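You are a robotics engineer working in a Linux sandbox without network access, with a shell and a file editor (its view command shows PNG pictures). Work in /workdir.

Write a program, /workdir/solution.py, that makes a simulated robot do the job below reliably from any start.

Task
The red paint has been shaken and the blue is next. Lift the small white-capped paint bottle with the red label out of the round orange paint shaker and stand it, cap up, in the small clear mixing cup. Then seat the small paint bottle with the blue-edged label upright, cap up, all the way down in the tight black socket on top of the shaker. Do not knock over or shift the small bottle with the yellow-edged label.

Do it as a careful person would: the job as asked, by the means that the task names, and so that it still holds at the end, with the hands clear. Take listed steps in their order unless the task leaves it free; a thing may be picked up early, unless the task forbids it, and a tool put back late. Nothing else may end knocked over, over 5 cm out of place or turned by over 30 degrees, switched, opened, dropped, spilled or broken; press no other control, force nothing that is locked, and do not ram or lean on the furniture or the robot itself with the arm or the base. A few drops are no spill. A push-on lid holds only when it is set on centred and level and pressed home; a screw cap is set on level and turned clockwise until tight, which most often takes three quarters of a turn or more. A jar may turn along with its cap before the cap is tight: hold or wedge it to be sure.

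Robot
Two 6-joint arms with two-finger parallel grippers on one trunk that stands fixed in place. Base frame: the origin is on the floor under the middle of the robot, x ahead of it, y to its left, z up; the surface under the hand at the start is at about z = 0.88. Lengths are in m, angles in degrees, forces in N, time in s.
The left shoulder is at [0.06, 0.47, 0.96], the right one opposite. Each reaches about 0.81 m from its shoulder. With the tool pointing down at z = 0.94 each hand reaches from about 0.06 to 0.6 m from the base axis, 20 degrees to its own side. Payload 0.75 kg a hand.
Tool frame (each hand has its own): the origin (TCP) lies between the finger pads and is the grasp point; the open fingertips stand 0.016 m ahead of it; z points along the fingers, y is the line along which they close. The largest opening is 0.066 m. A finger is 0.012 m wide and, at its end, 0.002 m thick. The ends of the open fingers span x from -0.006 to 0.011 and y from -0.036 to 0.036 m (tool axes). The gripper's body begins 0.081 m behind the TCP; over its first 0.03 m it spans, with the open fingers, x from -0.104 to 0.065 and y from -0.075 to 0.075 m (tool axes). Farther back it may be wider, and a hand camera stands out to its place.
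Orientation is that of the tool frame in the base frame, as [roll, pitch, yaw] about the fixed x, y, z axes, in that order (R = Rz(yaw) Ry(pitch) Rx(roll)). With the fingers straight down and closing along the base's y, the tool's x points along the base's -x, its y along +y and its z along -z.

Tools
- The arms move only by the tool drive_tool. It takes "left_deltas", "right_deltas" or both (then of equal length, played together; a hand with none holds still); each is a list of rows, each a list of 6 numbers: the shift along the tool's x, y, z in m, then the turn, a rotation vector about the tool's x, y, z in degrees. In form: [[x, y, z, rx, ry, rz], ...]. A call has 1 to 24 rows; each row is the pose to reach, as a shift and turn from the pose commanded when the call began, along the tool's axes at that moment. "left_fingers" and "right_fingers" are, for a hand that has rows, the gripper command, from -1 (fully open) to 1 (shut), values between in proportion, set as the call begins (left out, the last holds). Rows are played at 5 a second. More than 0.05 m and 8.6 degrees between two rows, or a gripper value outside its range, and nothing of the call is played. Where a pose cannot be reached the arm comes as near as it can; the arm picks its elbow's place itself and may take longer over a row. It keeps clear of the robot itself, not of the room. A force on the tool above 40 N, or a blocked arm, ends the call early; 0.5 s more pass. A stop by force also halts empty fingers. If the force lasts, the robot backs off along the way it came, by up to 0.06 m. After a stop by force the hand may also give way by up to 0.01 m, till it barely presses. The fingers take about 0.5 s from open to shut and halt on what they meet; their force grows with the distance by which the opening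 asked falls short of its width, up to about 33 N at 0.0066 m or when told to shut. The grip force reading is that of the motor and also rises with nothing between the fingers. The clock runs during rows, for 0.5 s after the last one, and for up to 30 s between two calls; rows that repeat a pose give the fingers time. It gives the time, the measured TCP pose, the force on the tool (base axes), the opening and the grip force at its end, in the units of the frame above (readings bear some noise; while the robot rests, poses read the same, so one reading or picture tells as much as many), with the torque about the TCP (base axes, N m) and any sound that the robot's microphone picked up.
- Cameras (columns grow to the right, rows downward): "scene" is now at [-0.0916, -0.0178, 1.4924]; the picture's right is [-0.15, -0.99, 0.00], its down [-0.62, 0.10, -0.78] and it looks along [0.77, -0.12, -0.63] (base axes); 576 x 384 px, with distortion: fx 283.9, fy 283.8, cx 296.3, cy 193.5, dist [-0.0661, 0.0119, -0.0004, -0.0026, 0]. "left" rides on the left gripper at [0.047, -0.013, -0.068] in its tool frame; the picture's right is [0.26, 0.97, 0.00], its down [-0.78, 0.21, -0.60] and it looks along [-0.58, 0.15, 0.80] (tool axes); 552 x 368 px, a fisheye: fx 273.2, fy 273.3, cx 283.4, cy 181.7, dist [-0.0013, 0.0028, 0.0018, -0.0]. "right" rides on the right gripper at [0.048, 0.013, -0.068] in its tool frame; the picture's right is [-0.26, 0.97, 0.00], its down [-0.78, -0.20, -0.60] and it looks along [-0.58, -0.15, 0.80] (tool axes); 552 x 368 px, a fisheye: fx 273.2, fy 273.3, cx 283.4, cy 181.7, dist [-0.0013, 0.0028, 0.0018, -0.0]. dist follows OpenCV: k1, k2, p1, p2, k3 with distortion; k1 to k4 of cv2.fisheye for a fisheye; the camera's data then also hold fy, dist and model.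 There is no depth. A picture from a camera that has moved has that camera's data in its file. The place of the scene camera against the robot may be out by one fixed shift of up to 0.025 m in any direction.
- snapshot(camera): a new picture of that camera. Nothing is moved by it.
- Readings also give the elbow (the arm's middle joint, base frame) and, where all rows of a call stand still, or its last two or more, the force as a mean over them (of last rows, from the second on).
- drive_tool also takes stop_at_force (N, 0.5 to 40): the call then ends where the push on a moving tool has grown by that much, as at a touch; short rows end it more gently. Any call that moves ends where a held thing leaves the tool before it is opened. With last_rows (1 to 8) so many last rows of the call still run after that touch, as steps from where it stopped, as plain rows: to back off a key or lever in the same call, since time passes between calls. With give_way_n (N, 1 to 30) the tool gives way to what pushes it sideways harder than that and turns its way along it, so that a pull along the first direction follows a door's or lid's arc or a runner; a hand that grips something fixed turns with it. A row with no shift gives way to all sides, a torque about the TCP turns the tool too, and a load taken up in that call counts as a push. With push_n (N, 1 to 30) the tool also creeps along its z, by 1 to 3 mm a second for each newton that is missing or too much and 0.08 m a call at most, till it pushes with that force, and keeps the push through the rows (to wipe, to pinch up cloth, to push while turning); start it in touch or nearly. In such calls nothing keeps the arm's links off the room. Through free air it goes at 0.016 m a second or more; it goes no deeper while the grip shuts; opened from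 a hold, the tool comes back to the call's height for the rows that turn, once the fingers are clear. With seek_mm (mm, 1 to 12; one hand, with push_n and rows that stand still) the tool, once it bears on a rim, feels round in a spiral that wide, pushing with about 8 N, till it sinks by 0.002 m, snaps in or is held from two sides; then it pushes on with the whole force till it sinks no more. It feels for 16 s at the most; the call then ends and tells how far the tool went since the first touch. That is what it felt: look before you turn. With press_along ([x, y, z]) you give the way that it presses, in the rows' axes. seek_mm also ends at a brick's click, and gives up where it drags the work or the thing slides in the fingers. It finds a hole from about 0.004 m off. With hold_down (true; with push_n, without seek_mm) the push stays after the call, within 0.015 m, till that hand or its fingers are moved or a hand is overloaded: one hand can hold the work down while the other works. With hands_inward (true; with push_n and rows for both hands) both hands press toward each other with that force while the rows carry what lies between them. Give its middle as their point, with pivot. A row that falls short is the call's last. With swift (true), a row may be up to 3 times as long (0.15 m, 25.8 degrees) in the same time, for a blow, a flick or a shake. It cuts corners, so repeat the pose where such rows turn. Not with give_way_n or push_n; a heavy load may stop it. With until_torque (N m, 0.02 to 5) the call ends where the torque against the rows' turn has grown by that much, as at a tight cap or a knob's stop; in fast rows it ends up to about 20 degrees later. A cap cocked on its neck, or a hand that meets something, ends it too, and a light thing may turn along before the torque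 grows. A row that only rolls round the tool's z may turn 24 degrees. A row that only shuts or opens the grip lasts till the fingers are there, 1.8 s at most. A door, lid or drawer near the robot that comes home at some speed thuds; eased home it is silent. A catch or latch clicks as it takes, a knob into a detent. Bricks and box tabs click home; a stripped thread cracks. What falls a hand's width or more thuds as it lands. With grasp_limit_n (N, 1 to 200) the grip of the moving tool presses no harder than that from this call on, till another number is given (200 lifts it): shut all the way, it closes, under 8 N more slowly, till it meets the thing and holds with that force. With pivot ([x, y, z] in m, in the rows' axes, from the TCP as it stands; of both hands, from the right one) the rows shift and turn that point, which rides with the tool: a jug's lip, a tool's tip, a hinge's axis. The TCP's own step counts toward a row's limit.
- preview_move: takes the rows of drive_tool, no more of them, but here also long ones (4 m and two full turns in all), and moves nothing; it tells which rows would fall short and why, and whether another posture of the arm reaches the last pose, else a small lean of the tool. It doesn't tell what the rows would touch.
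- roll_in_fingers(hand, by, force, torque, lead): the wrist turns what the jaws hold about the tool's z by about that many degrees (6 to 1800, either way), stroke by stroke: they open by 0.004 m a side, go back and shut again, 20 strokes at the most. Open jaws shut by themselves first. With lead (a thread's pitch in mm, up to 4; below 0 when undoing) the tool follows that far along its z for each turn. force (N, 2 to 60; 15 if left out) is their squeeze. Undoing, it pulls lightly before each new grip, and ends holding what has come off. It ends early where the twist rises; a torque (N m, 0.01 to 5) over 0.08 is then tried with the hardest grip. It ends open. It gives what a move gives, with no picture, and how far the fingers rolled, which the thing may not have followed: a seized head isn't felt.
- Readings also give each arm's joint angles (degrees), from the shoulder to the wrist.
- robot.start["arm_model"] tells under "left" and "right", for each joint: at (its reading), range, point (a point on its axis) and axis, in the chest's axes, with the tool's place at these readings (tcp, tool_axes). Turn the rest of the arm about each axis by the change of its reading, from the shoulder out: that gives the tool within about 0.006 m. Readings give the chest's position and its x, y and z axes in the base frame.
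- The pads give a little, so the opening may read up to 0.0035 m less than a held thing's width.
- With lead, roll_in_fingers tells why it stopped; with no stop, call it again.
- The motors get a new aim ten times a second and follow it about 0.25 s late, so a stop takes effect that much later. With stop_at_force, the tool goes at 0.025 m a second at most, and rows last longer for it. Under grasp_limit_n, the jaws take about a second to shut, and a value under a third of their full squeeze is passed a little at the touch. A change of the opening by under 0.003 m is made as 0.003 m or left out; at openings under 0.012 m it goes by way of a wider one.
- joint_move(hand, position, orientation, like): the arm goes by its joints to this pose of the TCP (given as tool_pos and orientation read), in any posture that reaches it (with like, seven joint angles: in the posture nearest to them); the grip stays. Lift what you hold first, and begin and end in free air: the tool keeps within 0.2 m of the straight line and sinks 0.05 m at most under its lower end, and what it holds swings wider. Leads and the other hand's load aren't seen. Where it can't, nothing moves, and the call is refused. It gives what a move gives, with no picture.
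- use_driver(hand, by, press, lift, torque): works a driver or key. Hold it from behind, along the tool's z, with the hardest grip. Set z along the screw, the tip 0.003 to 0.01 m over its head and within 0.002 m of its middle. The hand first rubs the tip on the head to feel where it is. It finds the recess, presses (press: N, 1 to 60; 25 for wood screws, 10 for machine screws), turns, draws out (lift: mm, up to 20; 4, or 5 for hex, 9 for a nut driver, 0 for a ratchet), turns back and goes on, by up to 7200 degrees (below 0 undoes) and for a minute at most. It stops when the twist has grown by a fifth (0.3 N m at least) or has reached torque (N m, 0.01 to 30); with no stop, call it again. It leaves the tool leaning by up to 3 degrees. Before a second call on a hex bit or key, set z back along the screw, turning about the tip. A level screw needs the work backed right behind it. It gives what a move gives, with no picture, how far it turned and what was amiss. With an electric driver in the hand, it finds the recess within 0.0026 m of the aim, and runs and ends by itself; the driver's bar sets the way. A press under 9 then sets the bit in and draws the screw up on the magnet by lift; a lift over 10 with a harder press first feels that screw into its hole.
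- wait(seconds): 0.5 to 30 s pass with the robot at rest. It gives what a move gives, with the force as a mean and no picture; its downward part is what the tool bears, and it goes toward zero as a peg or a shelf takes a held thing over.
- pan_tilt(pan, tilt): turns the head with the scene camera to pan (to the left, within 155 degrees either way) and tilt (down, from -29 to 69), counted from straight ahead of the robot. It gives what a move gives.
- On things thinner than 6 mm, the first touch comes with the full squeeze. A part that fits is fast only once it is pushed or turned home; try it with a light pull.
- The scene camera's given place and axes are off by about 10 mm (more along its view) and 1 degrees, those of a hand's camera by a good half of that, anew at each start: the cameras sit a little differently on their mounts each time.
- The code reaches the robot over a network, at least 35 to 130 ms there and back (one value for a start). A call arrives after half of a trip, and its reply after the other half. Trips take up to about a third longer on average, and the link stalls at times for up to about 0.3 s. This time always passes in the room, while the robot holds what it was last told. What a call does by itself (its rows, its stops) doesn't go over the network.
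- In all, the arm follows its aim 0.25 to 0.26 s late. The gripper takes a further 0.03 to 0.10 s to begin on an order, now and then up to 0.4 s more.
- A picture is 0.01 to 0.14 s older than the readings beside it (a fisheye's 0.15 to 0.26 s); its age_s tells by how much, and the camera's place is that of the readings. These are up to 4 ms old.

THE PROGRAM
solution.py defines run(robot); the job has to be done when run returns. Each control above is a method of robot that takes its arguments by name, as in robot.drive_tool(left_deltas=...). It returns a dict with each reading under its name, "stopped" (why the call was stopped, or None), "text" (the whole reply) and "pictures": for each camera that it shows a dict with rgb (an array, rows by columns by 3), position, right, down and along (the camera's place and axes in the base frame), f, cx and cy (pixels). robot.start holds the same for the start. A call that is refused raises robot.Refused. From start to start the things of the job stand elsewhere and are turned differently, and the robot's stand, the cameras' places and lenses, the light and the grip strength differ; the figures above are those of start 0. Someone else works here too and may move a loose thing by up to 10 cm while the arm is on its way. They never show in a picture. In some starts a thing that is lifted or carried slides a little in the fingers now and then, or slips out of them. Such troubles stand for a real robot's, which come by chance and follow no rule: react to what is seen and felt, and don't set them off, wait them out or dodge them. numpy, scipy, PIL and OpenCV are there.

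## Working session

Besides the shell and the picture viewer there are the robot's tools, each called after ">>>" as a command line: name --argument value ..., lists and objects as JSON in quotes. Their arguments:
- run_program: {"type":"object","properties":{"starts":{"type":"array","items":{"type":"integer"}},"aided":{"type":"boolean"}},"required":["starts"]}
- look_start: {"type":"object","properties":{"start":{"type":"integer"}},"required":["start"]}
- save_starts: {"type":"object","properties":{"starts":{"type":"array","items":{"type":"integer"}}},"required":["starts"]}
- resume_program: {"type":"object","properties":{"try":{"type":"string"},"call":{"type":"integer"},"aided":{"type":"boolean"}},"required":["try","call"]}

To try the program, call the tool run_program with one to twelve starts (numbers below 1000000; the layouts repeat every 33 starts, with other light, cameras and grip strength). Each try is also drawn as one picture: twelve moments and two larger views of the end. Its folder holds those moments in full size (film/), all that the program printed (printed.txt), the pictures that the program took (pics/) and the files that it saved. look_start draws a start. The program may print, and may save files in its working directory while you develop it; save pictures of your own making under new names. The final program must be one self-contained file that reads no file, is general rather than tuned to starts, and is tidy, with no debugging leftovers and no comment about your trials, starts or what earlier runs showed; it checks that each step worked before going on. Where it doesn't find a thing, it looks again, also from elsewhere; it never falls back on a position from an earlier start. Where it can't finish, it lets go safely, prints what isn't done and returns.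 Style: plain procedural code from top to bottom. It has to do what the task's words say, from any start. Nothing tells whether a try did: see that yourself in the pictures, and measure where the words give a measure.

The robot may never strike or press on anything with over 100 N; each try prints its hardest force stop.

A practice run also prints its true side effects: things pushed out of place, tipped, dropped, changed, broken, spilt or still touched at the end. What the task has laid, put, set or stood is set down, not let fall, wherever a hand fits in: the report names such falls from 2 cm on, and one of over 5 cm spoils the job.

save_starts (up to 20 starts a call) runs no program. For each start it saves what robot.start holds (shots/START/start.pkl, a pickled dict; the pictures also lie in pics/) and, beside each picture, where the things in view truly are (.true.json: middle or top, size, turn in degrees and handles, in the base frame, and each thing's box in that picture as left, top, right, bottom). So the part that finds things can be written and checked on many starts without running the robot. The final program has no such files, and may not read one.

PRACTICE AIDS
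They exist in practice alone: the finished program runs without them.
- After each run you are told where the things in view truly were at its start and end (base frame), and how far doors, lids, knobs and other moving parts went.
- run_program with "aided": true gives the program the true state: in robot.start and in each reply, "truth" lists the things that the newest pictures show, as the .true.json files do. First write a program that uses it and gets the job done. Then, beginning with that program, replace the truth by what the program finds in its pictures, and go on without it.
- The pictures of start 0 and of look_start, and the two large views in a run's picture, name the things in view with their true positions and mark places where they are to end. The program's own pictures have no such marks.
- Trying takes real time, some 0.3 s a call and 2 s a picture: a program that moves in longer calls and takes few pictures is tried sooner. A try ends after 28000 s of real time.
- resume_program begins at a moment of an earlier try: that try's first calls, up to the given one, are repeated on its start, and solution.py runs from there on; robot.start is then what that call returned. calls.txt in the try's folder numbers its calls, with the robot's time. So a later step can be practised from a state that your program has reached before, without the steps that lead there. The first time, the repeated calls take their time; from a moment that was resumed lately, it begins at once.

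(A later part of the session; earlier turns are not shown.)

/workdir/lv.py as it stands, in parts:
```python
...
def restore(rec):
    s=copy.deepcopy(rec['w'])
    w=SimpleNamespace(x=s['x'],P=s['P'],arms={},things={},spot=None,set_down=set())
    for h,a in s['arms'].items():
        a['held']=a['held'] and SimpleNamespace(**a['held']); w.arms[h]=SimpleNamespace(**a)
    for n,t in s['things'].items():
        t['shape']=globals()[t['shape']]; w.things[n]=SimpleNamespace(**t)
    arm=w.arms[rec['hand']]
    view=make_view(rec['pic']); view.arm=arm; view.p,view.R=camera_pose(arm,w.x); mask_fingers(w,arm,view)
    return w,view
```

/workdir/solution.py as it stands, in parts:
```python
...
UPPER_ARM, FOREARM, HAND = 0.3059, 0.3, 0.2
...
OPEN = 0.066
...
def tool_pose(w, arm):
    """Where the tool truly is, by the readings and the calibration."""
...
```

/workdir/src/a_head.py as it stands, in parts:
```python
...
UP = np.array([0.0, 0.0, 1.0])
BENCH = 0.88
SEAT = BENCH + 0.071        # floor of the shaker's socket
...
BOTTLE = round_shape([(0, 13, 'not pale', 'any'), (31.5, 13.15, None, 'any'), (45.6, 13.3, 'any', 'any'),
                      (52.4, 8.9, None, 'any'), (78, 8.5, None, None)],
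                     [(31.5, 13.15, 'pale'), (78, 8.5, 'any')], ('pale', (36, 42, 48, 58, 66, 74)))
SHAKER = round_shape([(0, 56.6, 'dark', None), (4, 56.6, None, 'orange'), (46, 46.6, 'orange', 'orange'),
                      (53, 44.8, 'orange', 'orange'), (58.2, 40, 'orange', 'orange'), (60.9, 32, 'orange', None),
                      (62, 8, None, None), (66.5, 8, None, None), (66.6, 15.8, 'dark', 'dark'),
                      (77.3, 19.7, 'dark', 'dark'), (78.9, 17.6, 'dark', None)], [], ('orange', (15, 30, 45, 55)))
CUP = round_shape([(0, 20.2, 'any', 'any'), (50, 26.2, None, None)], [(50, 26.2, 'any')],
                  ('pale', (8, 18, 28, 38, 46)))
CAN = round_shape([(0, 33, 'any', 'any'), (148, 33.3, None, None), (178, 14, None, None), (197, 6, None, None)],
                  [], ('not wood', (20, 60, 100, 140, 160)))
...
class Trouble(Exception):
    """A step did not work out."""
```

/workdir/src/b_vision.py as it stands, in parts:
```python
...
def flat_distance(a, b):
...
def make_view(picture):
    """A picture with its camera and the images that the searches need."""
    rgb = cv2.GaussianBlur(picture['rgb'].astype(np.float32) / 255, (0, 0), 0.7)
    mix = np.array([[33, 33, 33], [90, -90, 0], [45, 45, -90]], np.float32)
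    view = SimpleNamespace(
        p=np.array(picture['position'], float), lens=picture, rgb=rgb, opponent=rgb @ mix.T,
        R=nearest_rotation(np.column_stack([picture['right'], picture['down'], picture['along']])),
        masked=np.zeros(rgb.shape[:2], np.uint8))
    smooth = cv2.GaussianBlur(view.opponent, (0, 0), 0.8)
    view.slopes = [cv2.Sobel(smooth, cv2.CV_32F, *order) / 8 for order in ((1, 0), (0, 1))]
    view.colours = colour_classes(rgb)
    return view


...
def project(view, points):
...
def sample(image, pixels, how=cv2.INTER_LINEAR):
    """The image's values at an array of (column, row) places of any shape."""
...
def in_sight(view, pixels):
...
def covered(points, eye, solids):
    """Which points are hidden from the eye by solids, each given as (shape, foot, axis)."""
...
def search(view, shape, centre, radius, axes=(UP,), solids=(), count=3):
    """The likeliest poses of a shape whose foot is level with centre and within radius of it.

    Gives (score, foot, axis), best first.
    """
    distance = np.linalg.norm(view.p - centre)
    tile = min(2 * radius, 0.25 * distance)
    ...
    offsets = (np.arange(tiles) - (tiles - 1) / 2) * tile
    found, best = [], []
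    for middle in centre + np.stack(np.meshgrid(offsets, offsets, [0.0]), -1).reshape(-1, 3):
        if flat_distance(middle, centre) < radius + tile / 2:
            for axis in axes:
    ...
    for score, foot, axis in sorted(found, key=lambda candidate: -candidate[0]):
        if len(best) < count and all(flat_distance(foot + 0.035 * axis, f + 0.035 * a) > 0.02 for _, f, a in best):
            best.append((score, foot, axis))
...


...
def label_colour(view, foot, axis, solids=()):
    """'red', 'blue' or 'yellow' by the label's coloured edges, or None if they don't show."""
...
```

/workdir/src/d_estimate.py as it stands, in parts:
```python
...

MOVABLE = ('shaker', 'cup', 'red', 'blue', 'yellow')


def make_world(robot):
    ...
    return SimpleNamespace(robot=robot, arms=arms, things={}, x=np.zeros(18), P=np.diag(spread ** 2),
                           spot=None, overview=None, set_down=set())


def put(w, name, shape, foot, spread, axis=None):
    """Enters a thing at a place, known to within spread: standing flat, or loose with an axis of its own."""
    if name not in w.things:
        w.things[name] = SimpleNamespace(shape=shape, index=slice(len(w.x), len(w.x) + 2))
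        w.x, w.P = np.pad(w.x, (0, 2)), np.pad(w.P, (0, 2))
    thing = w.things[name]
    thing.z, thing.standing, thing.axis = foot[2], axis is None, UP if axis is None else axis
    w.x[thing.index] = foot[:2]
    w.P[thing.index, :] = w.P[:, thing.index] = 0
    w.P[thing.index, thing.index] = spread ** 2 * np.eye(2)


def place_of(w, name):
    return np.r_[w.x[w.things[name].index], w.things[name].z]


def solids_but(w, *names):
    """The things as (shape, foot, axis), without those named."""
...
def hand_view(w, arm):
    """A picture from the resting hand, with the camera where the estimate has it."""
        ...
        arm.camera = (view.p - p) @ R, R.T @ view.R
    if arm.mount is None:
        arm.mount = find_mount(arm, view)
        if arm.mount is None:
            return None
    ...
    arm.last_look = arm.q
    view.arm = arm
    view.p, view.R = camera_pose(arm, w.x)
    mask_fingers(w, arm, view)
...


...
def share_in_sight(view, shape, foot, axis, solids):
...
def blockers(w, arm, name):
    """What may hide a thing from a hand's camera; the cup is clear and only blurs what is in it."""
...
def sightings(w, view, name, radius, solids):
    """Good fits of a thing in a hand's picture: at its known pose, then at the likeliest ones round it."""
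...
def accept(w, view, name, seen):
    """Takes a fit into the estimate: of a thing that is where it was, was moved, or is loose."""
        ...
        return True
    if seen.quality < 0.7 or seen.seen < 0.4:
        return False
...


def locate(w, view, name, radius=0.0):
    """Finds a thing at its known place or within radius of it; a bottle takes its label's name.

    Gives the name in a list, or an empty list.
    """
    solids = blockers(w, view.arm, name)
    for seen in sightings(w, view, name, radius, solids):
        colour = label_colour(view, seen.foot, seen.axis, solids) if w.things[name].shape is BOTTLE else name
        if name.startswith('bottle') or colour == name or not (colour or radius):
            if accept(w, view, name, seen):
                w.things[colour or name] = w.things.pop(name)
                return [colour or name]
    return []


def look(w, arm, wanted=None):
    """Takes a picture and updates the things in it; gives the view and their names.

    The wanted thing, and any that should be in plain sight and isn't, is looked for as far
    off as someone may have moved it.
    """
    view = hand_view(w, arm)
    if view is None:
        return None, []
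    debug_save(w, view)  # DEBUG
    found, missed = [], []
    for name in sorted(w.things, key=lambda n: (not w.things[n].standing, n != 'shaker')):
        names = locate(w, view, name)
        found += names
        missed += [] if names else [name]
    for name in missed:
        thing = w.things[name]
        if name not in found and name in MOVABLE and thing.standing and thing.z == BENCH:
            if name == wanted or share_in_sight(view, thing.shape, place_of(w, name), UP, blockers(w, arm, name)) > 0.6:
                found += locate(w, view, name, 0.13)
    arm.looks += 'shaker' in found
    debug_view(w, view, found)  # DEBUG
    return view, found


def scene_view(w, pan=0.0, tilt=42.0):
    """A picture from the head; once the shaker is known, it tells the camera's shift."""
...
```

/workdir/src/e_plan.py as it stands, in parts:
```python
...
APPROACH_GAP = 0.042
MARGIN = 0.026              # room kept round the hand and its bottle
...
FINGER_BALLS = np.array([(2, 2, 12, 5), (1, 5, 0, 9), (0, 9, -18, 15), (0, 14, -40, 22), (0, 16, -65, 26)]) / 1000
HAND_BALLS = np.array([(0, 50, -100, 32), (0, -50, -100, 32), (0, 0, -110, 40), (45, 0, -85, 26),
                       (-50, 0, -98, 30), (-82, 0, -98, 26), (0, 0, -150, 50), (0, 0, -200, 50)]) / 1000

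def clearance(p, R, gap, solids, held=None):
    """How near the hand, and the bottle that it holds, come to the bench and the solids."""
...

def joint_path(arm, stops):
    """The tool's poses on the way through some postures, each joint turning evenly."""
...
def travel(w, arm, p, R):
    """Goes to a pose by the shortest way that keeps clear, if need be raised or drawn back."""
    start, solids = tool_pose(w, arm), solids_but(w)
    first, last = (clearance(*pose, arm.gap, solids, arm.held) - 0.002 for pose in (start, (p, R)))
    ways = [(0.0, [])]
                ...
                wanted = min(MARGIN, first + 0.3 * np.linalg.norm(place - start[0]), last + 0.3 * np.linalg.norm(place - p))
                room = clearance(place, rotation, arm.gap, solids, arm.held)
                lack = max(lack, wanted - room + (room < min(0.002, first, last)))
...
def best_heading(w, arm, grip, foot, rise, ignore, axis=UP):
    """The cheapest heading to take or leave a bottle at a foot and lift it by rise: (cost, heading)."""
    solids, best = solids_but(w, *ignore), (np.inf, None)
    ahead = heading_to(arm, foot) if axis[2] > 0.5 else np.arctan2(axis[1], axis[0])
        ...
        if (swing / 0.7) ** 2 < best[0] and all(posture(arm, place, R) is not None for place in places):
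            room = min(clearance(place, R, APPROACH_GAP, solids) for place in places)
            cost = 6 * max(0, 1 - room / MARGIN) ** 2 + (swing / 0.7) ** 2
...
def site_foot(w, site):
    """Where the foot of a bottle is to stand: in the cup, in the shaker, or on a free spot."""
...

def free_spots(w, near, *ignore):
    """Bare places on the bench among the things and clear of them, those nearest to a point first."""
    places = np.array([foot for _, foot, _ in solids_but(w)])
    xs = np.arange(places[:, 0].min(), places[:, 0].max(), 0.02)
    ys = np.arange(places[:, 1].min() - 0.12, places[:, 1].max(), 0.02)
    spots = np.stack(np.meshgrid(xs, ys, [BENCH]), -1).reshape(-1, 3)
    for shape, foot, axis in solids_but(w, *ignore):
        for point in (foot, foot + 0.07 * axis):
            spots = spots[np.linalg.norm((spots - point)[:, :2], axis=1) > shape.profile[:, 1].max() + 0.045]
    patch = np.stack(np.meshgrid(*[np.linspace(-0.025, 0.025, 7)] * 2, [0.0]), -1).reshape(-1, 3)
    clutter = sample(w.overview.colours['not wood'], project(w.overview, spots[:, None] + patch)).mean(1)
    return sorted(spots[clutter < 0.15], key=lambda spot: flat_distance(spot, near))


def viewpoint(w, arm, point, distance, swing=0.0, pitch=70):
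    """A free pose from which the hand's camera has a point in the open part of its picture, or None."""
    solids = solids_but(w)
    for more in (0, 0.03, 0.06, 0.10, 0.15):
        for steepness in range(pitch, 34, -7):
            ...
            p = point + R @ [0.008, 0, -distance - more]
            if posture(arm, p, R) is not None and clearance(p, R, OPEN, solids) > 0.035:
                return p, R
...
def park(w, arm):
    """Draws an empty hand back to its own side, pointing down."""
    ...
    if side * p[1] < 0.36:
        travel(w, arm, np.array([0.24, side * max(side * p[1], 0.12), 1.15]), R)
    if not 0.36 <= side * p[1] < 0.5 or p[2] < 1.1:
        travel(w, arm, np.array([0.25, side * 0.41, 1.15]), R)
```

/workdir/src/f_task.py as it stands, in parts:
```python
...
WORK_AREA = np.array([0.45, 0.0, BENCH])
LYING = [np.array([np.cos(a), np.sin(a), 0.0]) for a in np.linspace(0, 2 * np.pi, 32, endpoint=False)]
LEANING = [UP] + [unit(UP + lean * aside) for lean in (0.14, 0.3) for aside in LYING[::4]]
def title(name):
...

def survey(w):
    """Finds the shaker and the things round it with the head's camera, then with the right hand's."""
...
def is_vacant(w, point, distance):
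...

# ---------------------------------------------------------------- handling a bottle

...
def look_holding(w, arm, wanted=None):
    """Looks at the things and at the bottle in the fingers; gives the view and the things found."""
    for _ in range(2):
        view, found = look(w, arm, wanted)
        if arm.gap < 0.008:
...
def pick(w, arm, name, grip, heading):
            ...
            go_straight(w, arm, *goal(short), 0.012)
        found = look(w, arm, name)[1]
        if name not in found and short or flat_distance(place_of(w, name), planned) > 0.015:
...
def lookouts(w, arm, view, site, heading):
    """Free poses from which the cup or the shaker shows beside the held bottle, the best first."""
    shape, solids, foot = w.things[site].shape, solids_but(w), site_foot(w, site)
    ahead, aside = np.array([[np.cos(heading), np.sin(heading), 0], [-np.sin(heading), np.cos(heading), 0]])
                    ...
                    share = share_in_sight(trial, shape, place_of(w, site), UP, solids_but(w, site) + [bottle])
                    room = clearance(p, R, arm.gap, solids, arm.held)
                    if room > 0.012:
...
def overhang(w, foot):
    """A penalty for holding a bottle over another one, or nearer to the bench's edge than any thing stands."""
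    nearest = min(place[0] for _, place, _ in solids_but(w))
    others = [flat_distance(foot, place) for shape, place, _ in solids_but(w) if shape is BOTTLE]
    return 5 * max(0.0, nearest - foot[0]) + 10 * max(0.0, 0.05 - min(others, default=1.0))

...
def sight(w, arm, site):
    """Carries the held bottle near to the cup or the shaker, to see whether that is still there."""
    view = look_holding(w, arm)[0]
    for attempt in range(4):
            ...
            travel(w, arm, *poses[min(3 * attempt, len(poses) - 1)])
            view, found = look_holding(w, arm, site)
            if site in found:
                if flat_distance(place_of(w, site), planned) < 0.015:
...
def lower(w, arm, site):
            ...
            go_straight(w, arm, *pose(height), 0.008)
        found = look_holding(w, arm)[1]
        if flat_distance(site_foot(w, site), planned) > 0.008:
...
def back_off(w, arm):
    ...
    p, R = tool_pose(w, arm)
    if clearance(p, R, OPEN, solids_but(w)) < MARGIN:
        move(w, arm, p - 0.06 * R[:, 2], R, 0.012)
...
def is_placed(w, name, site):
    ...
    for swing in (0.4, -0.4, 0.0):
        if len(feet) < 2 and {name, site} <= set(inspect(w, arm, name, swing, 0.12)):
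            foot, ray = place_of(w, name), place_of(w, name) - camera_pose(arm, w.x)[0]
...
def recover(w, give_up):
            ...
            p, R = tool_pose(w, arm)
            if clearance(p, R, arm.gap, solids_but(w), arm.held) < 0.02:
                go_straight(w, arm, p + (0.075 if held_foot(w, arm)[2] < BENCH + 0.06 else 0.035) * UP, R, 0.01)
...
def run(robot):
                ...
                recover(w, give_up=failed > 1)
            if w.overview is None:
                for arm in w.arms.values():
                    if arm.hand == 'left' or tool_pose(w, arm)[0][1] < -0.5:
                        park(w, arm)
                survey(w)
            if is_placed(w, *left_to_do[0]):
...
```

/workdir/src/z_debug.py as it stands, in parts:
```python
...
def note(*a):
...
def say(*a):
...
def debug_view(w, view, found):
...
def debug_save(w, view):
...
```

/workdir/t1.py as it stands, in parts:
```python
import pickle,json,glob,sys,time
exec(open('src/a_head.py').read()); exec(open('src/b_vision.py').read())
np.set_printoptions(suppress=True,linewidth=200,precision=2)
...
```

View /workdir/v/m.png

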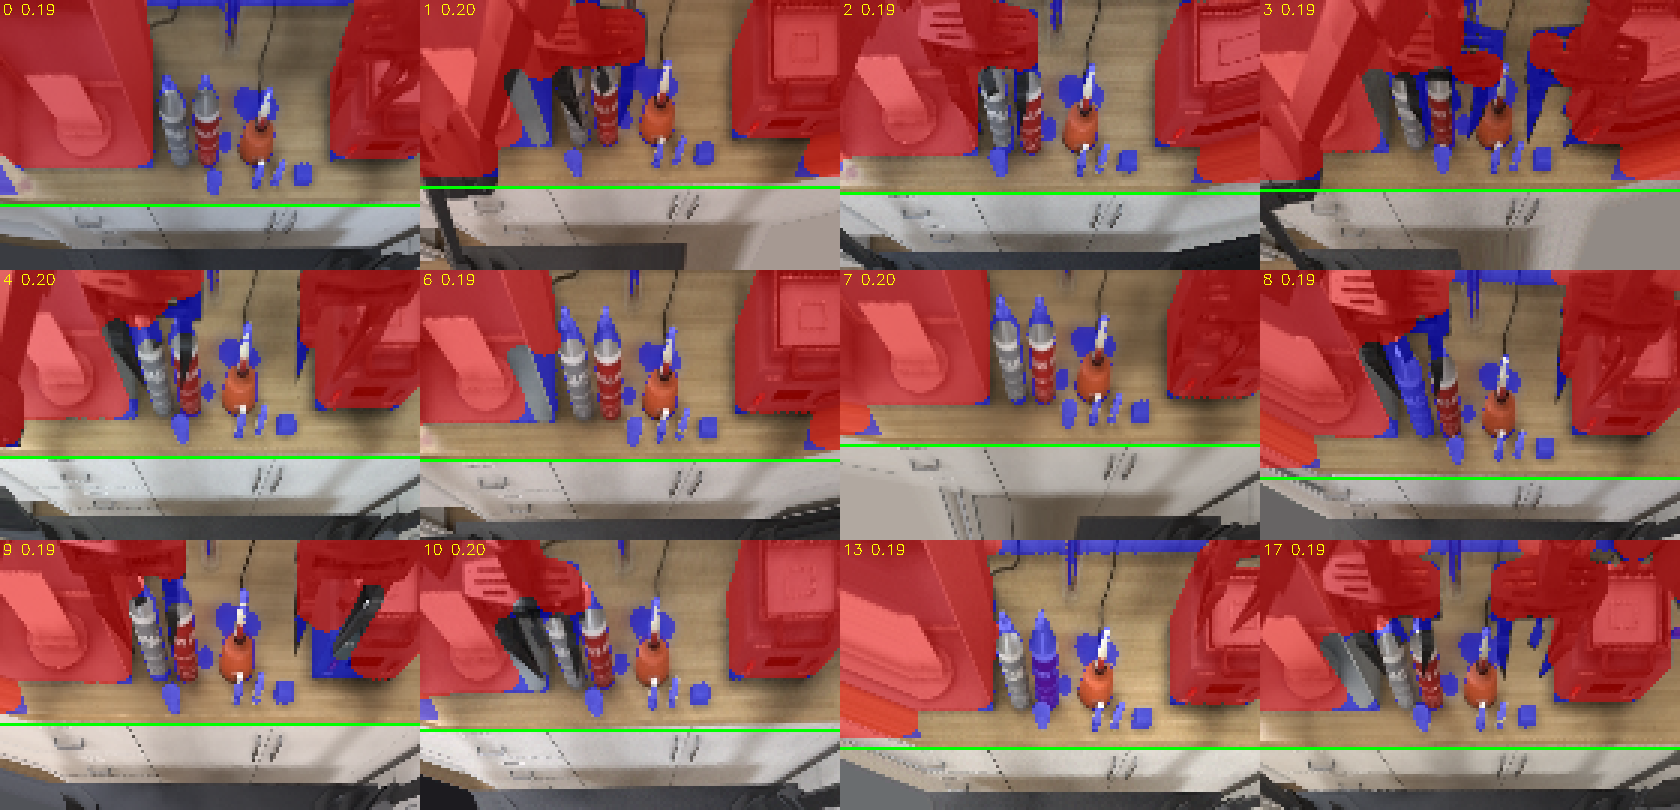

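```bash
cd /workdir && python3 - <<'E'
s=open('src/a_head.py').read()
s=s.replace("(0, 33, 'any', 'any'), (148, 33.3, None, None)","(0, 33.8, 'any', 'any'), (148, 34, None, None)")
open('src/a_head.py','w').write(s)

s=open('src/b_vision.py').read()
s=s.replace('''    found, best = [], []
''','''    found, best, apart = [], [], 1.5 * shape.profile[:, 1].max()
''').replace("f + 0.035 * a) > 0.02 for","f + 0.035 * a) > apart for")
open('src/b_vision.py','w').write(s)

s=open('src/d_estimate.py').read()
s=s.replace("spot=None, overview=None, set_down=set())","bench=None, spot=None, set_down=set())")
a=s.index('def put(w'); b=s.index('def place_of')
s=s[:a]+'''def put(w, name, shape, foot, spread, axis=None):
    """Enters a thing that stands flat, or is loose with an axis of its own.

    Its place against the shaker's is known to within spread.
    """
    if name not in w.things:
        w.things[name] = SimpleNamespace(shape=shape, index=slice(len(w.x), len(w.x) + 2))
        w.x, w.P = np.pad(w.x, (0, 2)), np.pad(w.P, (0, 2))
    thing, shaker = w.things[name], w.things['shaker']
    thing.z, thing.standing, thing.axis = foot[2], axis is None, UP if axis is None else axis
    w.x[thing.index] = foot[:2]
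    w.P[thing.index, :] = w.P[shaker.index, :] * (thing is not shaker)
    w.P[:, thing.index] = w.P[:, shaker.index] * (thing is not shaker)
    w.P[thing.index, thing.index] += spread ** 2 * np.eye(2)


'''+s[b:]
a=s.index('def locate(w'); b=s.index('def scene_view')
s=s[:a]+'''def locate(w, view, name, radius=0.0):
    """Finds a thing at its known place or within radius of it; a bottle takes its label's name."""
    shape, solids = w.things[name].shape, blockers(w, view.arm, name)
    taken = [place_of(w, other) + 0.035 * w.things[other].axis for other in view.found if w.things[other].shape is shape]
    for seen in sightings(w, view, name, radius, solids):
        if all(np.linalg.norm(seen.foot + 0.035 * seen.axis - middle) > 0.022 for middle in taken):
            colour = label_colour(view, seen.foot, seen.axis, solids) if shape is BOTTLE else name
            if (name.startswith('bottle') or colour == name or not (colour or radius)) and accept(w, view, name, seen):
                w.things[colour or name] = w.things.pop(name)
                view.found.add(colour or name)
                return True
    return False


def look(w, arm, wanted=None):
    """Takes a picture and updates the things in it; the view tells their names.

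    The wanted thing, and any that should be in plain sight and isn't, is looked for as far
    off as someone may have moved it; a mere guess that isn't there is dropped.
    """
    view = hand_view(w, arm)
    debug_save(w, view)  # DEBUG
    names = sorted(w.things, key=lambda n: (n != 'shaker', not w.things[n].standing, n.startswith('bottle')))
    for name in [name for name in names if not locate(w, view, name)]:
        thing = w.things[name]
        if name not in view.found and thing.standing and thing.z == BENCH:
            plain = share_in_sight(view, thing.shape, place_of(w, name), UP, blockers(w, arm, name)) > 0.6
            if name in MOVABLE and (plain or name == wanted):
                locate(w, view, name, 0.13)
            elif plain and name.startswith('bottle') and 'shaker' in view.found:
                del w.things[name]
    arm.looks += 'shaker' in view.found
    debug_view(w, view, sorted(view.found))  # DEBUG
    return view


'''+s[b:]
s=s.replace('''        if arm.mount is None:
            return None
''','''        if arm.mount is None:
            raise Trouble('the %s camera does not show its fingers clearly' % arm.hand)
''').replace("    view.arm = arm\n","    view.arm, view.found = arm, set()\n")
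s+='''def map_bench(w, view):
    """Notes the bench's front edge, its bare places, and how far each lies from the big appliances."""
    places = np.stack(np.meshgrid(CELLS, CELLS, [BENCH]), -1)[:, :, 0]
    pixels, shaker = project(view, places), place_of(w, 'shaker')
    bare = (sample(view.colours['not wood'], pixels) < 0.5) & in_sight(view, pixels)
    before = (CELLS < shaker[0] - 0.08) & (bare[abs(CELLS - shaker[1]) < 0.25].mean(0) < 0.25)
    front = CELLS[before].max() + 0.01
    bare[~bare] = covered(places[~bare], view.p, solids_but(w))
    taken = (~bare & (CELLS > front + 0.02)).astype(np.uint8)
    big = cv2.morphologyEx(taken, cv2.MORPH_OPEN, cv2.getStructuringElement(cv2.MORPH_ELLIPSE, (13, 13)))
    w.bench = SimpleNamespace(front=front, bare=(bare & (CELLS > front)).astype(np.float32),
                              room=0.01 * cv2.distanceTransform(1 - big, cv2.DIST_L2, 5))
    debug_map(w, sample(view.lens['rgb'], pixels))  # DEBUG


def on_map(layer, points):
    cells = np.clip(np.rint((points[..., :2] - CELLS[0]) / 0.01).astype(int), 0, len(CELLS) - 1)
    return layer[cells[..., 1], cells[..., 0]]


'''
s=s.replace("MOVABLE = ('shaker', 'cup', 'red', 'blue', 'yellow')\n","MOVABLE = ('shaker', 'cup', 'red', 'blue', 'yellow')\nCELLS = np.arange(-0.8, 1.0, 0.01)              # the grid of the bench's map, along x and y\n")
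open('src/d_estimate.py','w').write(s)

s=open('src/e_plan.py').read()
a=s.index('def clearance'); b=s.index('def joint_path')
s=s[:a]+'''def clearance(w, arm, p, R, gap=None, ignore=()):
    """How near the hand comes to the bench and the things; with no gap given, as it is now, bottle and all."""
    finger = FINGER_BALLS + [0, (gap or arm.gap) / 2, 0, 0]
    balls = [finger, finger * [1, -1, 1, 1], HAND_BALLS]
    if arm.held and not gap:
        balls += [np.r_[arm.held.foot + z * arm.held.axis, 0.014][None] for z in (0.012, 0.026, 0.04)]
    balls = np.vstack(balls)
    centres, radii = balls[:, :3] @ R.T + p, balls[:, 3]
    least = (centres[:, 2] - radii).min() - BENCH
    for shape, foot, axis in solids_but(w, *ignore):
        levels = np.linspace(0, shape.profile[-1, 0], 25)
        height = (centres - foot) @ axis
        aside = np.linalg.norm(centres - foot - height[:, None] * axis, axis=1)
        apart = np.hypot(np.maximum(aside[:, None] - np.interp(levels, *shape.profile.T), 0), height[:, None] - levels)
        least = min(least, (apart.min(1) - radii).min())
    if w.bench:
        links = np.linspace(arm.shoulder, p - HAND * R[:, 2], 12)
        least = min(least, (on_map(w.bench.room, centres) - radii).min(), on_map(w.bench.room, links).min() - 0.055)
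    return least


'''+s[b:]
s=s.replace('''    start, solids = tool_pose(w, arm), solids_but(w)
    first, last = (clearance(*pose, arm.gap, solids, arm.held) - 0.002 for''','''    start = tool_pose(w, arm)
    first, last = (clearance(w, arm, *pose) - 0.002 for''')
s=s.replace("room = clearance(place, rotation, arm.gap, solids, arm.held)","room = clearance(w, arm, place, rotation)")
s=s.replace("solids, best = solids_but(w, *ignore), (np.inf, None)","best = np.inf, None")
s=s.replace("clearance(place, R, APPROACH_GAP, solids) for","clearance(w, arm, place, R, APPROACH_GAP, ignore) for")
a=s.index('def free_spots'); b=s.index('def viewpoint')
s=s[:a]+'''def free_spots(w, near, *ignore):
    """Bare places on the bench, clear of the things and the edge, those nearest to a point first."""
    spots = np.stack(np.meshgrid(CELLS[::2], CELLS[::2], [BENCH]), -1).reshape(-1, 3)
    spots = spots[(on_map(cv2.blur(w.bench.bare, (7, 7)), spots) > 0.85) & (on_map(w.bench.room, spots) > 0.1)]
    spots = spots[spots[:, 0] > w.bench.front + 0.05]
    for shape, foot, axis in solids_but(w, *ignore):
        for point in (foot, foot + 0.07 * axis):
            spots = spots[np.linalg.norm((spots - point)[:, :2], axis=1) > shape.profile[:, 1].max() + 0.045]
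    return sorted(spots, key=lambda spot: flat_distance(spot, near))[:120]


'''+s[b:]
s=s.replace('''    solids = solids_but(w)
    for more in''','''    for more in''').replace("clearance(p, R, OPEN, solids) > 0.035","clearance(w, arm, p, R, OPEN) > 0.035")
s=s.replace('''    if not 0.36 <= side * p[1] < 0.5 or p[2] < 1.1:
        travel(w, arm, np.array([0.25, side * 0.41, 1.15]), R)''','''    if not 0.36 <= side * p[1] < 0.5 or p[2] < 1.1 or p[0] > 0.25:
        travel(w, arm, np.array([0.22, side * 0.41, 1.14]), R)''').replace("np.array([0.24, side * max(side * p[1], 0.12), 1.15])","np.array([0.22, side * max(side * p[1], 0.12), 1.14])")
open('src/e_plan.py','w').write(s)

s=open('src/f_task.py').read()
a=s.index('def survey'); b=s.index('# ---------------------------------------------------------------- handling')
s=s[:a]+'''def is_vacant(w, shape, point):
    """Whether no known thing is in the way of a shape with its middle at a point."""
    return all(flat_distance(point, foot + 0.035 * axis) > 0.8 * (shape.profile[0, 1] + other.profile[0, 1])
               for other, foot, axis in solids_but(w))


def survey(w):
    """Finds the shaker and the things round it with the head's camera, then with the right hand's."""
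    for arm in w.arms.values():
        park(w, arm)
    w.things, w.bench = {}, None
    for pan, tilt in ((0, 42), (-20, 48), (20, 48), (0, 30)):
        view = scene_view(w, pan, tilt)
        shakers = [foot for score, foot, _ in search(view, SHAKER, WORK_AREA, 0.45, count=1) if score > 0.5]
        if shakers:
            break
    else:
        raise Trouble('the shaker is nowhere to be seen')
    put(w, 'shaker', SHAKER, shakers[0], 0.025)
    put(w, 'red', BOTTLE, np.r_[shakers[0][:2], SEAT], 0.003)
    for kind, shape, least, count in (('can', CAN, 0.6, 3), ('cup', CUP, 0.5, 1), ('bottle', BOTTLE, 0.6, 3)):
        for score, foot, _ in search(view, shape, shakers[0], 0.35, solids=solids_but(w), count=count):
            note('survey', kind, round(score, 2), (foot - shakers[0]).round(3))  # DEBUG
            if score > least and is_vacant(w, shape, foot):
                put(w, kind if count == 1 else '%s %d' % (kind, len(w.x)), shape, foot, 0.008)
    get_bearings(w, w.arms['right'])
    view.p = view.p + place_of(w, 'shaker') - shakers[0]
    map_bench(w, view)


def get_bearings(w, arm):
    """Clears the other arm away, and calibrates this one on the things if that is still to do."""
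    for other in w.arms.values():
        if other is not arm:
            park(w, other)
    middle = np.mean([place_of(w, name) for name in w.things if not name.startswith('can')], axis=0)
    for distance, swing, pitch in ((0.22, 0.0, 77), (0.2, -0.4, 56), (0.2, 0.35, 63), (0.28, 0, 70)):
        if arm.looks < 2:
            look_at(w, arm, middle + 0.03 * UP, distance, swing, pitch, 'shaker')
    if not arm.looks:
        raise Trouble('the %s camera does not show the shaker' % arm.hand)


def look_at(w, arm, point, distance, swing=0.0, pitch=63, wanted=None):
    """Takes an empty hand's camera to a view of a point; None if there is no room for that."""
    pose = viewpoint(w, arm, point, distance, swing, pitch)
    if pose is None:
        return None
    travel(w, arm, *pose)
    return look(w, arm, wanted)


def inspect(w, arm, name, swing=0.0, distance=0.14):
    """Looks at a thing from close by; gives the names of the things found."""
    view = look_at(w, arm, place_of(w, name) + 0.035 * w.things[name].axis, distance, swing, wanted=name)
    return view.found if view else set()


def confirm(w, arm, name):
    """Looks for a thing at its last place and among the unnamed bottles; drops what isn't there."""
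    for key in [name] + [key for key in w.things if key.startswith('bottle') and name not in ('cup', 'shaker')]:
        found = set()
        for swing, distance in ((0.0, 0.14), (-0.55, 0.11), (0.55, 0.11)):
            found |= inspect(w, arm, key, swing, distance) if key in w.things else set()
            if name in found:
                return True
        if key not in found and key != 'shaker':
            w.things.pop(key, None)
    return False


def candidates(w, view, shape, centre, radius):
    """Poses (score, foot, axis) on the bench at which a picture may show a cup or bottle that isn't known."""
    solids, centre = solids_but(w, 'cup'), np.r_[centre[:2], BENCH]
    found = search(view, shape, centre, radius, solids=solids, count=6)
    if shape is BOTTLE:
        found += search(view, shape, centre + 0.013 * UP, radius, LYING, solids, count=8)
    return [(score, foot, axis) for score, foot, axis in sorted(found, key=lambda candidate: -candidate[0])
            if score > 0.4 and foot[0] > w.bench.front - 0.02 and on_map(w.bench.room, foot + 0.035 * axis) > 0
            and is_vacant(w, shape, foot + 0.035 * axis)]


def discover(w, view, shape, centre, radius):
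    """Enters the cup or the bottles that a hand's picture shows round a point: standing, lying or leaning."""
    found = candidates(w, view, shape, centre, radius)
    for site in view.found & {'cup', 'shaker'} if shape is BOTTLE else ():
        found += search(view, shape, site_foot(w, site), 0.01, LEANING, solids_but(w), 1)
    for score, foot, axis in found:
        key = 'cup' if shape is CUP else 'bottle %d' % len(w.x)
        note('discover', key, round(score, 2), foot.round(3), axis.round(2))  # DEBUG
        if key not in w.things:
            put(w, key, shape, foot, 0.003, None if foot[2] == BENCH else axis)
            if not locate(w, view, key):
                del w.things[key]


def places_to_search(w, arm, shape):
    """Points and distances from which to look for a lost thing: where the head sees one, then all round."""
    shaker, tried = place_of(w, 'shaker'), []
    for pan, tilt in ((0, 45), (-25, 55), (25, 55)):
        park(w, arm)
        for score, foot, axis in candidates(w, scene_view(w, pan, tilt), shape, shaker, 0.45)[:4]:
            note('candidate', round(score, 2), foot.round(3), axis.round(2))  # DEBUG
            if score > 0.5 and all(flat_distance(foot, place) > 0.04 for place in tried):
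                tried.append(foot)
                yield foot + 0.035 * axis, 0.16
        if not pan:
            yield from [(place_of(w, site) + 0.05 * UP, 0.16) for site in ('cup', 'shaker') if site in w.things]
    for shift in ((-0.1, 0.1, 0), (-0.1, -0.1, 0), (0.06, 0.07, 0), (0.06, -0.1, 0), (-0.1, 0.25, 0)):
        yield shaker + shift, 0.24


def find(w, arm, name):
    """Makes sure where a thing is: at its last place, or wherever the head or the hand sees it."""
    get_bearings(w, arm)
    if confirm(w, arm, name):
        return
    if name == 'shaker':
        return survey(w)
    shape = CUP if name == 'cup' else BOTTLE
    for point, distance in places_to_search(w, arm, shape):
        view = look_at(w, arm, point, distance, pitch=77)
        if view:
            discover(w, view, shape, point, 0.6 * distance)
            if confirm(w, arm, name):
                return
    raise Trouble('the %s is nowhere to be seen' % title(name))


'''+s[b:]
s=s.replace('''    """Looks at the things and at the bottle in the fingers; gives the view and the things found."""
    for _ in range(2):
        view, found = look(w, arm, wanted)''','''    """Looks at the things and at the bottle in the fingers."""
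    for _ in range(2):
        view = look(w, arm, wanted)''').replace("            return view, found\n","            return view\n")
s=s.replace("found = look(w, arm, name)[1]","found = look(w, arm, name).found")
s=s.replace("shape, solids, foot = w.things[site].shape, solids_but(w), site_foot(w, site)","shape, foot = w.things[site].shape, site_foot(w, site)")
s=s.replace("room = clearance(p, R, arm.gap, solids, arm.held)","room = clearance(w, arm, p, R)")
s=s.replace('''    """A penalty for holding a bottle over another one, or nearer to the bench's edge than any thing stands."""
    nearest = min(place[0] for _, place, _ in solids_but(w))
''','''    """A penalty for holding a bottle over another one, or near the bench's edge."""
''').replace("5 * max(0.0, nearest - foot[0])","5 * max(0.0, w.bench.front + 0.06 - foot[0])")
s=s.replace("view = look_holding(w, arm)[0]","view = look_holding(w, arm)").replace('''            view, found = look_holding(w, arm, site)
            if site in found:''','''            view = look_holding(w, arm, site)
            if site in view.found:''').replace("found = look_holding(w, arm)[1]","found = look_holding(w, arm).found")
s=s.replace("clearance(p, R, OPEN, solids_but(w)) < MARGIN","clearance(w, arm, p, R, OPEN) < MARGIN").replace("clearance(p, R, arm.gap, solids_but(w), arm.held) < 0.02","clearance(w, arm, p, R) < 0.02")
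s=s.replace("{name, site} <= set(inspect(w, arm, name, swing, 0.12))","{name, site} <= inspect(w, arm, name, swing, 0.11)")
s=s.replace('''            if w.overview is None:
                for arm in w.arms.values():
                    if arm.hand == 'left' or tool_pose(w, arm)[0][1] < -0.5:
                        park(w, arm)
                survey(w)''','''            if w.bench is None:
                survey(w)''')
open('src/f_task.py','w').write(s)
s=open('src/d_estimate.py').read()
s=s.replace("seen.quality < 0.7 or seen.seen < 0.4","seen.quality < 0.7 or seen.seen < 0.3")
open('src/d_estimate.py','w').write(s)
open('src/z_debug.py','a').write('''
def debug_map(w, rgb):
    im = rgb[:, :, ::-1].copy()
    im[w.bench.room == 0] = im[w.bench.room == 0] * .5 + np.array([0, 0, 127])
    im[(w.bench.room > 0) & (w.bench.bare == 0)] //= 2
    cv2.imwrite('map.png', cv2.resize(im.transpose(1, 0, 2)[::-1, ::-1][:100], None, fx=3, fy=3, interpolation=cv2.INTER_NEAREST))
    say('front', round(place_of(w, 'shaker')[0] - w.bench.front, 3), {n: (place_of(w, n) - place_of(w, 'shaker'))[:2].round(3).tolist() for n in w.things})
''')
s=open('lv.py').read().replace("view.arm=arm;","view.arm=arm; view.found=set();").replace("spot=None,","spot=None,bench=None,")
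open('lv.py','w').write(s)
E
bash mk.sh; python3 -m pyflakes solution.py 2>/dev/null | head; cat > n.sh <<'E'
#!/bin/bash
# n.sh RUN : the marked notes of a run
grep '^##' runs/$1/notes.txt | grep -v '^## CALL.*None \[.stops so far' | sed 's/^## //; s/np.float64//g' | cut -c1-${2:-200}
E
chmod +x n.sh
```

```text
(no output)
```

>>> run_program --starts '[0,3]' --aided true

```text
start 0: the program ran to its end; ended at 183 s after 131 calls; force stops 0; side effects: none; picture: runs/008_start0/film.png
truly, at the start (base frame, m): paint bottle middle [0.48, -0.15, 0.988], turned 90.0 degrees; funnel cup top [0.346, -0.013, 0.884], turned -171.0 degrees; paint bottle middle [0.365, -0.15, 0.917], turned -90.0 degrees; vortex cup top [0.48, -0.15, 0.951], turned -90.0 degrees; paint bottle middle [0.365, -0.21, 0.917], turned -90.0 degrees; paint bottle cap middle [0.365, -0.21, 0.946], turned -90.0 degrees; paint bottle cap middle [0.365, -0.15, 0.946], turned -90.0 degrees; paint bottle cap middle [0.48, -0.15, 1.017], turned 90.0 degrees; soap mould pattern middle [0.39, -0.3, 0.891], turned -90.0 degrees; paint shaker cup middle [0.48, -0.15, 0.952], slid to -0.0 (shut 0.0, open 0.004); vacuum former power switch middle [0.431, -0.43, 0.93], turned to -9.0 degrees (shut -9.0, open 9.0); spray booth power switch middle [0.412, 0.205, 1.242], turned to -9.0 degrees (shut -9.0, open 9.0); paint shaker middle [0.48, -0.15, 0.911], turned -90.0 degrees; red paint can nozzle middle [0.45, 0.005, 1.07], slid to -0.0 (shut 0.0, open 0.003); desk sign blank middle [0.54, 0.4, 0.954], turned -90.0 degrees; vacuum former frame middle [0.525, -0.52, 0.999], slid to -0.0 (shut 0.0, open 0.195)
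truly, at the end (base frame, m): paint bottle middle [0.349, -0.01, 0.921], turned 110.0 degrees; funnel cup top [0.346, -0.013, 0.884], turned -171.0 degrees; paint bottle middle [0.48, -0.15, 0.988], turned -114.0 degrees; vortex cup top [0.48, -0.15, 0.951], turned -90.0 degrees; paint bottle middle [0.365, -0.21, 0.917], turned -90.0 degrees; spray booth power switch middle [0.412, 0.205, 1.242], turned to -9.0 degrees (shut -9.0, open 9.0); vacuum former power switch middle [0.431, -0.43, 0.93], turned to -9.0 degrees (shut -9.0, open 9.0); paint bottle cap middle [0.365, -0.21, 0.946], turned -90.0 degrees; soap mould pattern middle [0.39, -0.3, 0.891], turned -90.0 degrees; vacuum former frame middle [0.525, -0.52, 0.999], slid to -0.0 (shut 0.0, open 0.195); vacuum former vacuum switch middle [0.431, -0.61, 0.93], turned to -9.0 degrees (shut -9.0, open 9.0); desk sign blank middle [0.54, 0.4, 0.954], turned -90.0 degrees; vacuum former middle [0.57, -0.52, 1.085], turned -90.0 degrees; vacuum former clamp ring middle [0.552, -0.548, 1.006], turned to -0.0 degrees (shut 0.0, open 92.0); paint bottle cap middle [0.48, -0.15, 1.017], turned -114.0 degrees; primer can nozzle middle [0.45, 0.09, 1.07], slid to -0.0 (shut 0.0, open 0.003)
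truly, parts that move: paint shaker cup slides from 0 (shut) to 4 (open) mm: -0 at the start, -0 to 4 on the way, -0 at the end; vacuum former power switch turns from -9 (shut) to 9 (open) degrees: -9 at the start, -9 to -9 on the way, -9 at the end; spray booth power switch turns from -9 (shut) to 9 (open) degrees: -9 at the start, -9 to -9 on the way, -9 at the end; red paint can nozzle slides from 0 (shut) to 3 (open) mm: -0 at the start, -0 to -0 on the way, -0 at the end; vacuum former frame slides from 0 (shut) to 195 (open) mm: -0 at the start, -0 to -0 on the way, -0 at the end; spray booth turntable turns from 0 (shut) to 360 (open) degrees: 0 at the start, 0 to 0 on the way, 0 at the end; vacuum former vacuum switch turns from -9 (shut) to 9 (open) degrees: -9 at the start, -9 to -9 on the way, -9 at the end; vacuum former clamp ring turns from 0 (shut) to 92 (open) degrees: -0 at the start, -0 to -0 on the way, -0 at the end

start 3: the program ran to its end; ended at 279 s after 214 calls; force stops 0; side effects: none; picture: runs/008_start3/film.png
truly, at the start (base frame, m): paint bottle middle [0.53, -0.05, 0.988], turned 90.0 degrees; funnel cup top [0.418, 0.109, 0.884], turned 53.0 degrees; paint bottle middle [0.415, -0.05, 0.917], turned -90.0 degrees; vortex cup top [0.53, -0.05, 0.951], turned -90.0 degrees; paint bottle middle [0.415, -0.11, 0.917], turned -90.0 degrees; red paint can nozzle middle [0.5, 0.105, 1.07], slid to -0.0 (shut 0.0, open 0.003); paint bottle cap middle [0.415, -0.11, 0.946], turned -90.0 degrees; paint bottle cap middle [0.415, -0.05, 0.946], turned -90.0 degrees; primer can nozzle middle [0.5, 0.19, 1.07], slid to -0.0 (shut 0.0, open 0.003); mixing cup middle [0.418, 0.109, 0.905], turned 53.0 degrees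; red paint can middle [0.5, 0.105, 0.97], turned -90.0 degrees; paint bottle cap middle [0.53, -0.05, 1.017], turned 90.0 degrees; primer can middle [0.5, 0.19, 0.97], turned -90.0 degrees; spray booth power switch middle [0.463, 0.305, 1.242], turned to -9.0 degrees (shut -9.0, open 9.0); soap mould pattern middle [0.44, -0.2, 0.891], turned -90.0 degrees; paint shaker cup middle [0.53, -0.05, 0.952], slid to -0.0 (shut 0.0, open 0.004)
truly, at the end (base frame, m): paint bottle middle [0.419, 0.111, 0.921], turned 105.0 degrees; funnel cup top [0.418, 0.109, 0.884], turned 53.0 degrees; paint bottle middle [0.53, -0.05, 0.988], turned -116.0 degrees; vortex cup top [0.53, -0.05, 0.951], turned -90.0 degrees; paint bottle middle [0.415, -0.11, 0.917], turned -90.0 degrees; spray booth power switch middle [0.463, 0.305, 1.242], turned to -9.0 degrees (shut -9.0, open 9.0); vacuum former power switch middle [0.481, -0.33, 0.93], turned to -9.0 degrees (shut -9.0, open 9.0); vacuum former vacuum switch middle [0.481, -0.51, 0.93], turned to -9.0 degrees (shut -9.0, open 9.0); primer can nozzle middle [0.5, 0.19, 1.07], slid to -0.0 (shut 0.0, open 0.003); vacuum former frame middle [0.575, -0.42, 0.999], slid to -0.0 (shut 0.0, open 0.195); primer can middle [0.5, 0.19, 0.97], turned -90.0 degrees; paint bottle cap middle [0.419, 0.111, 0.95], turned 105.0 degrees; soap mould pattern middle [0.44, -0.2, 0.891], turned -90.0 degrees; vacuum former clamp ring middle [0.602, -0.448, 1.006], turned to -0.0 degrees (shut 0.0, open 92.0); paint bottle cap middle [0.415, -0.11, 0.946], turned -90.0 degrees; red paint can nozzle middle [0.5, 0.105, 1.07], slid to -0.0 (shut 0.0, open 0.003)
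truly, parts that move: red paint can nozzle slides from 0 (shut) to 3 (open) mm: -0 at the start, -0 to -0 on the way, -0 at the end; primer can nozzle slides from 0 (shut) to 3 (open) mm: -0 at the start, -0 to -0 on the way, -0 at the end; spray booth power switch turns from -9 (shut) to 9 (open) degrees: -9 at the start, -9 to -9 on the way, -9 at the end; paint shaker cup slides from 0 (shut) to 4 (open) mm: -0 at the start, -0 to 1.7 on the way, -0 at the end; vacuum former power switch turns from -9 (shut) to 9 (open) degrees: -9 at the start, -9 to -9 on the way, -9 at the end; vacuum former vacuum switch turns from -9 (shut) to 9 (open) degrees: -9 at the start, -9 to -9 on the way, -9 at the end; vacuum former frame slides from 0 (shut) to 195 (open) mm: -0 at the start, -0 to -0 on the way, -0 at the end; vacuum former clamp ring turns from 0 (shut) to 92 (open) degrees: -0 at the start, -0 to -0 on the way, -0 at the end
Setback: the shaker does not show under the bottle
Setback: the shaker does not show under the bottle
```

```bash
cd /workdir; ./n.sh 008_start0 170 | sed -n '1p;/pick blue/,$p'; echo; ./n.sh 008_start3 170 | sed -n '1p;/plan right blue/,$p' | grep -v '^held' 
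```

```text
front 0.174 {'can 26': [-0.344, -0.421], 'shaker': [0.0, 0.0], 'red': [-0.0, -0.0], 'can 22': [-0.03, 0.238], 'can 24': [-0.026, 0.16], 'cup': [-0.134, 0.138], 'bottle 30
pick blue miss [ 0.3 -0.   0.9] gap 0.0156 shifted [-0.3 -0.2  0. ]
held [27.9  0.2 62.3] d [ 0.2  0.4 -0.4] [68.  -0.3] q [0.85] world [ 0.3673 -0.1534  0.9156] [ 0.4 -0.1] TRUE [0.364, -0.151, 0.952] tilt 1
held [28.2  0.2 61.4] d [ 0.3 -0.  -0.9] [68.  -0.2] q [0.96] world [ 0.4391 -0.2422  1.0066] [-0.3  0.2] TRUE [0.436, -0.239, 1.042] tilt 1
held [28.3  0.  61.9] d [ 0.1 -0.2  0.5] [67.5 -0.1] q [0.91] world [ 0.4826 -0.1516  0.9845] [0.7 0.5] TRUE [0.479, -0.148, 1.021] tilt 1
stage shaker 0.037 miss [ 0.  -0.  -0.7] True
held [28.3  0.1 62.1] d [-0.   0.   0.2] [67.5 -0.3] q [0.9] world [ 0.4843 -0.1521  0.9639] [-0.  -0.3] TRUE [0.481, -0.149, 1.001] tilt 0
stage shaker 0.014 miss [ 0.3  0.3 -1. ] True
down -0.001 [ 0.5 -0.3  0.8] [1.9, 1.2, 5.4]
down 0.001 [ 0.7 -0.1 -1.1] [8.6, 6.6, 5.7]
down 0.003 [ 0.7  0.1 -1.9] [8.7, 7.2, 5.8]
down 0.005 [ 1.4  0.7 -3.5] [8.7, 5.0, 6.2]
down 0.007 [ 1.4  1.3 -4.5] [2.7, 3.4, 8.4]
down 0.009 [ 1.9  1.7 -4.6] [3.0, 0.4, 10.3]
held [31.  -0.8 60.7] d [ 2.7 -0.9 -1.4] [64.2  0.9] q [0.95] world [ 0.484  -0.1534  0.9468] [1.3 2.5] TRUE [0.481, -0.149, 0.984] tilt 2
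verify blue [-1.3 -2.   0.4] [ 0.2 -0.1 -2.4] [0.5 0.3] TRUE [0.48, -0.15, 0.988] tilt 0
verify blue [-2.1 -0.9  0. ] [ 0.1 -0.6 -2.5] [1.1 0.5] TRUE [0.48, -0.15, 0.988] tilt 0

front 0.181 {'can 24': [0.01, 0.341], 'bottle 30': [-0.114, -0.067], 'bottle 32': [-0.119, 0.0], 'shaker': [0.0, 0.0], 'can 22': [-0.028, 0.258], 'can 26': [-0.016, 0.385
plan right blue shaker cost 1.4 (55.0, 20.0)
plan left blue shaker cost 1.3 (42.0, 0.0)
pick blue miss [ 0.1 -0.6  0.8] gap 0.0154 shifted [ 0.7 -1.1  0.5]
stage shaker 0.037 miss [-0.5 -0.5  0.1] False
stage shaker 0.014 miss [ 0.5 -0.1  0.3] False
TROUBLE the shaker does not show under the bottle
stage shaker 0.037 miss [ 0.5 -0.3 -0.4] False
stage shaker 0.014 miss [ 0.   0.1 -0.3] False
TROUBLE the shaker does not show under the bottle
stage spot 0.03 miss [-0.1  0.3  1. ] False
stage spot 0.01 miss [-0.1 -0.  -0.3] False
down -0.001 [-0.  -0.2  0.5] [-7.0, -9.1, 2.1]
down 0.001 [0.2 0.3 0.6] [1.7, 1.6, 5.8]
down 0.003 [ 1.6  2.  -0. ] [8.1, 10.0, 10.3]
down 0.005 [1.8 2.1 0. ] [6.2, 9.3, 10.8]
plan right blue shaker cost 0.1 (58.0, 0.0)
plan left blue shaker cost 2.6 (42.0, 20.0)
pick blue miss [-0.5 -0.1 -1.1] gap 0.0156 shifted [ 0.8 -0.6  0.4]
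stage shaker 0.037 miss [ 0.2 -0.1  0.5] False
stage shaker 0.014 miss [-0.8  0.1  0.8] True
down -0.001 [ 0.  -0.2  1.7] [-1.7, -2.2, 4.6]
down 0.001 [0.2 0.1 0.7] [12.5, 12.9, 8.9]
down 0.003 [ 0.2  0.8 -1.1] [14.7, 14.3, 7.7]
down 0.005 [ 0.7  0.4 -2. ] [12.1, 11.3, 6.8]
verify blue [ 0.1 -0.6  0.7] [ 0.3 -0.2  0. ] [0.  0.1] TRUE [0.53, -0.05, 0.988] tilt 0
verify blue [ 0.2 -0.5 -0.2] [ 0.1 -0.5 -0.1] [-0.2  0.2] TRUE [0.53, -0.05, 0.988] tilt 0
```

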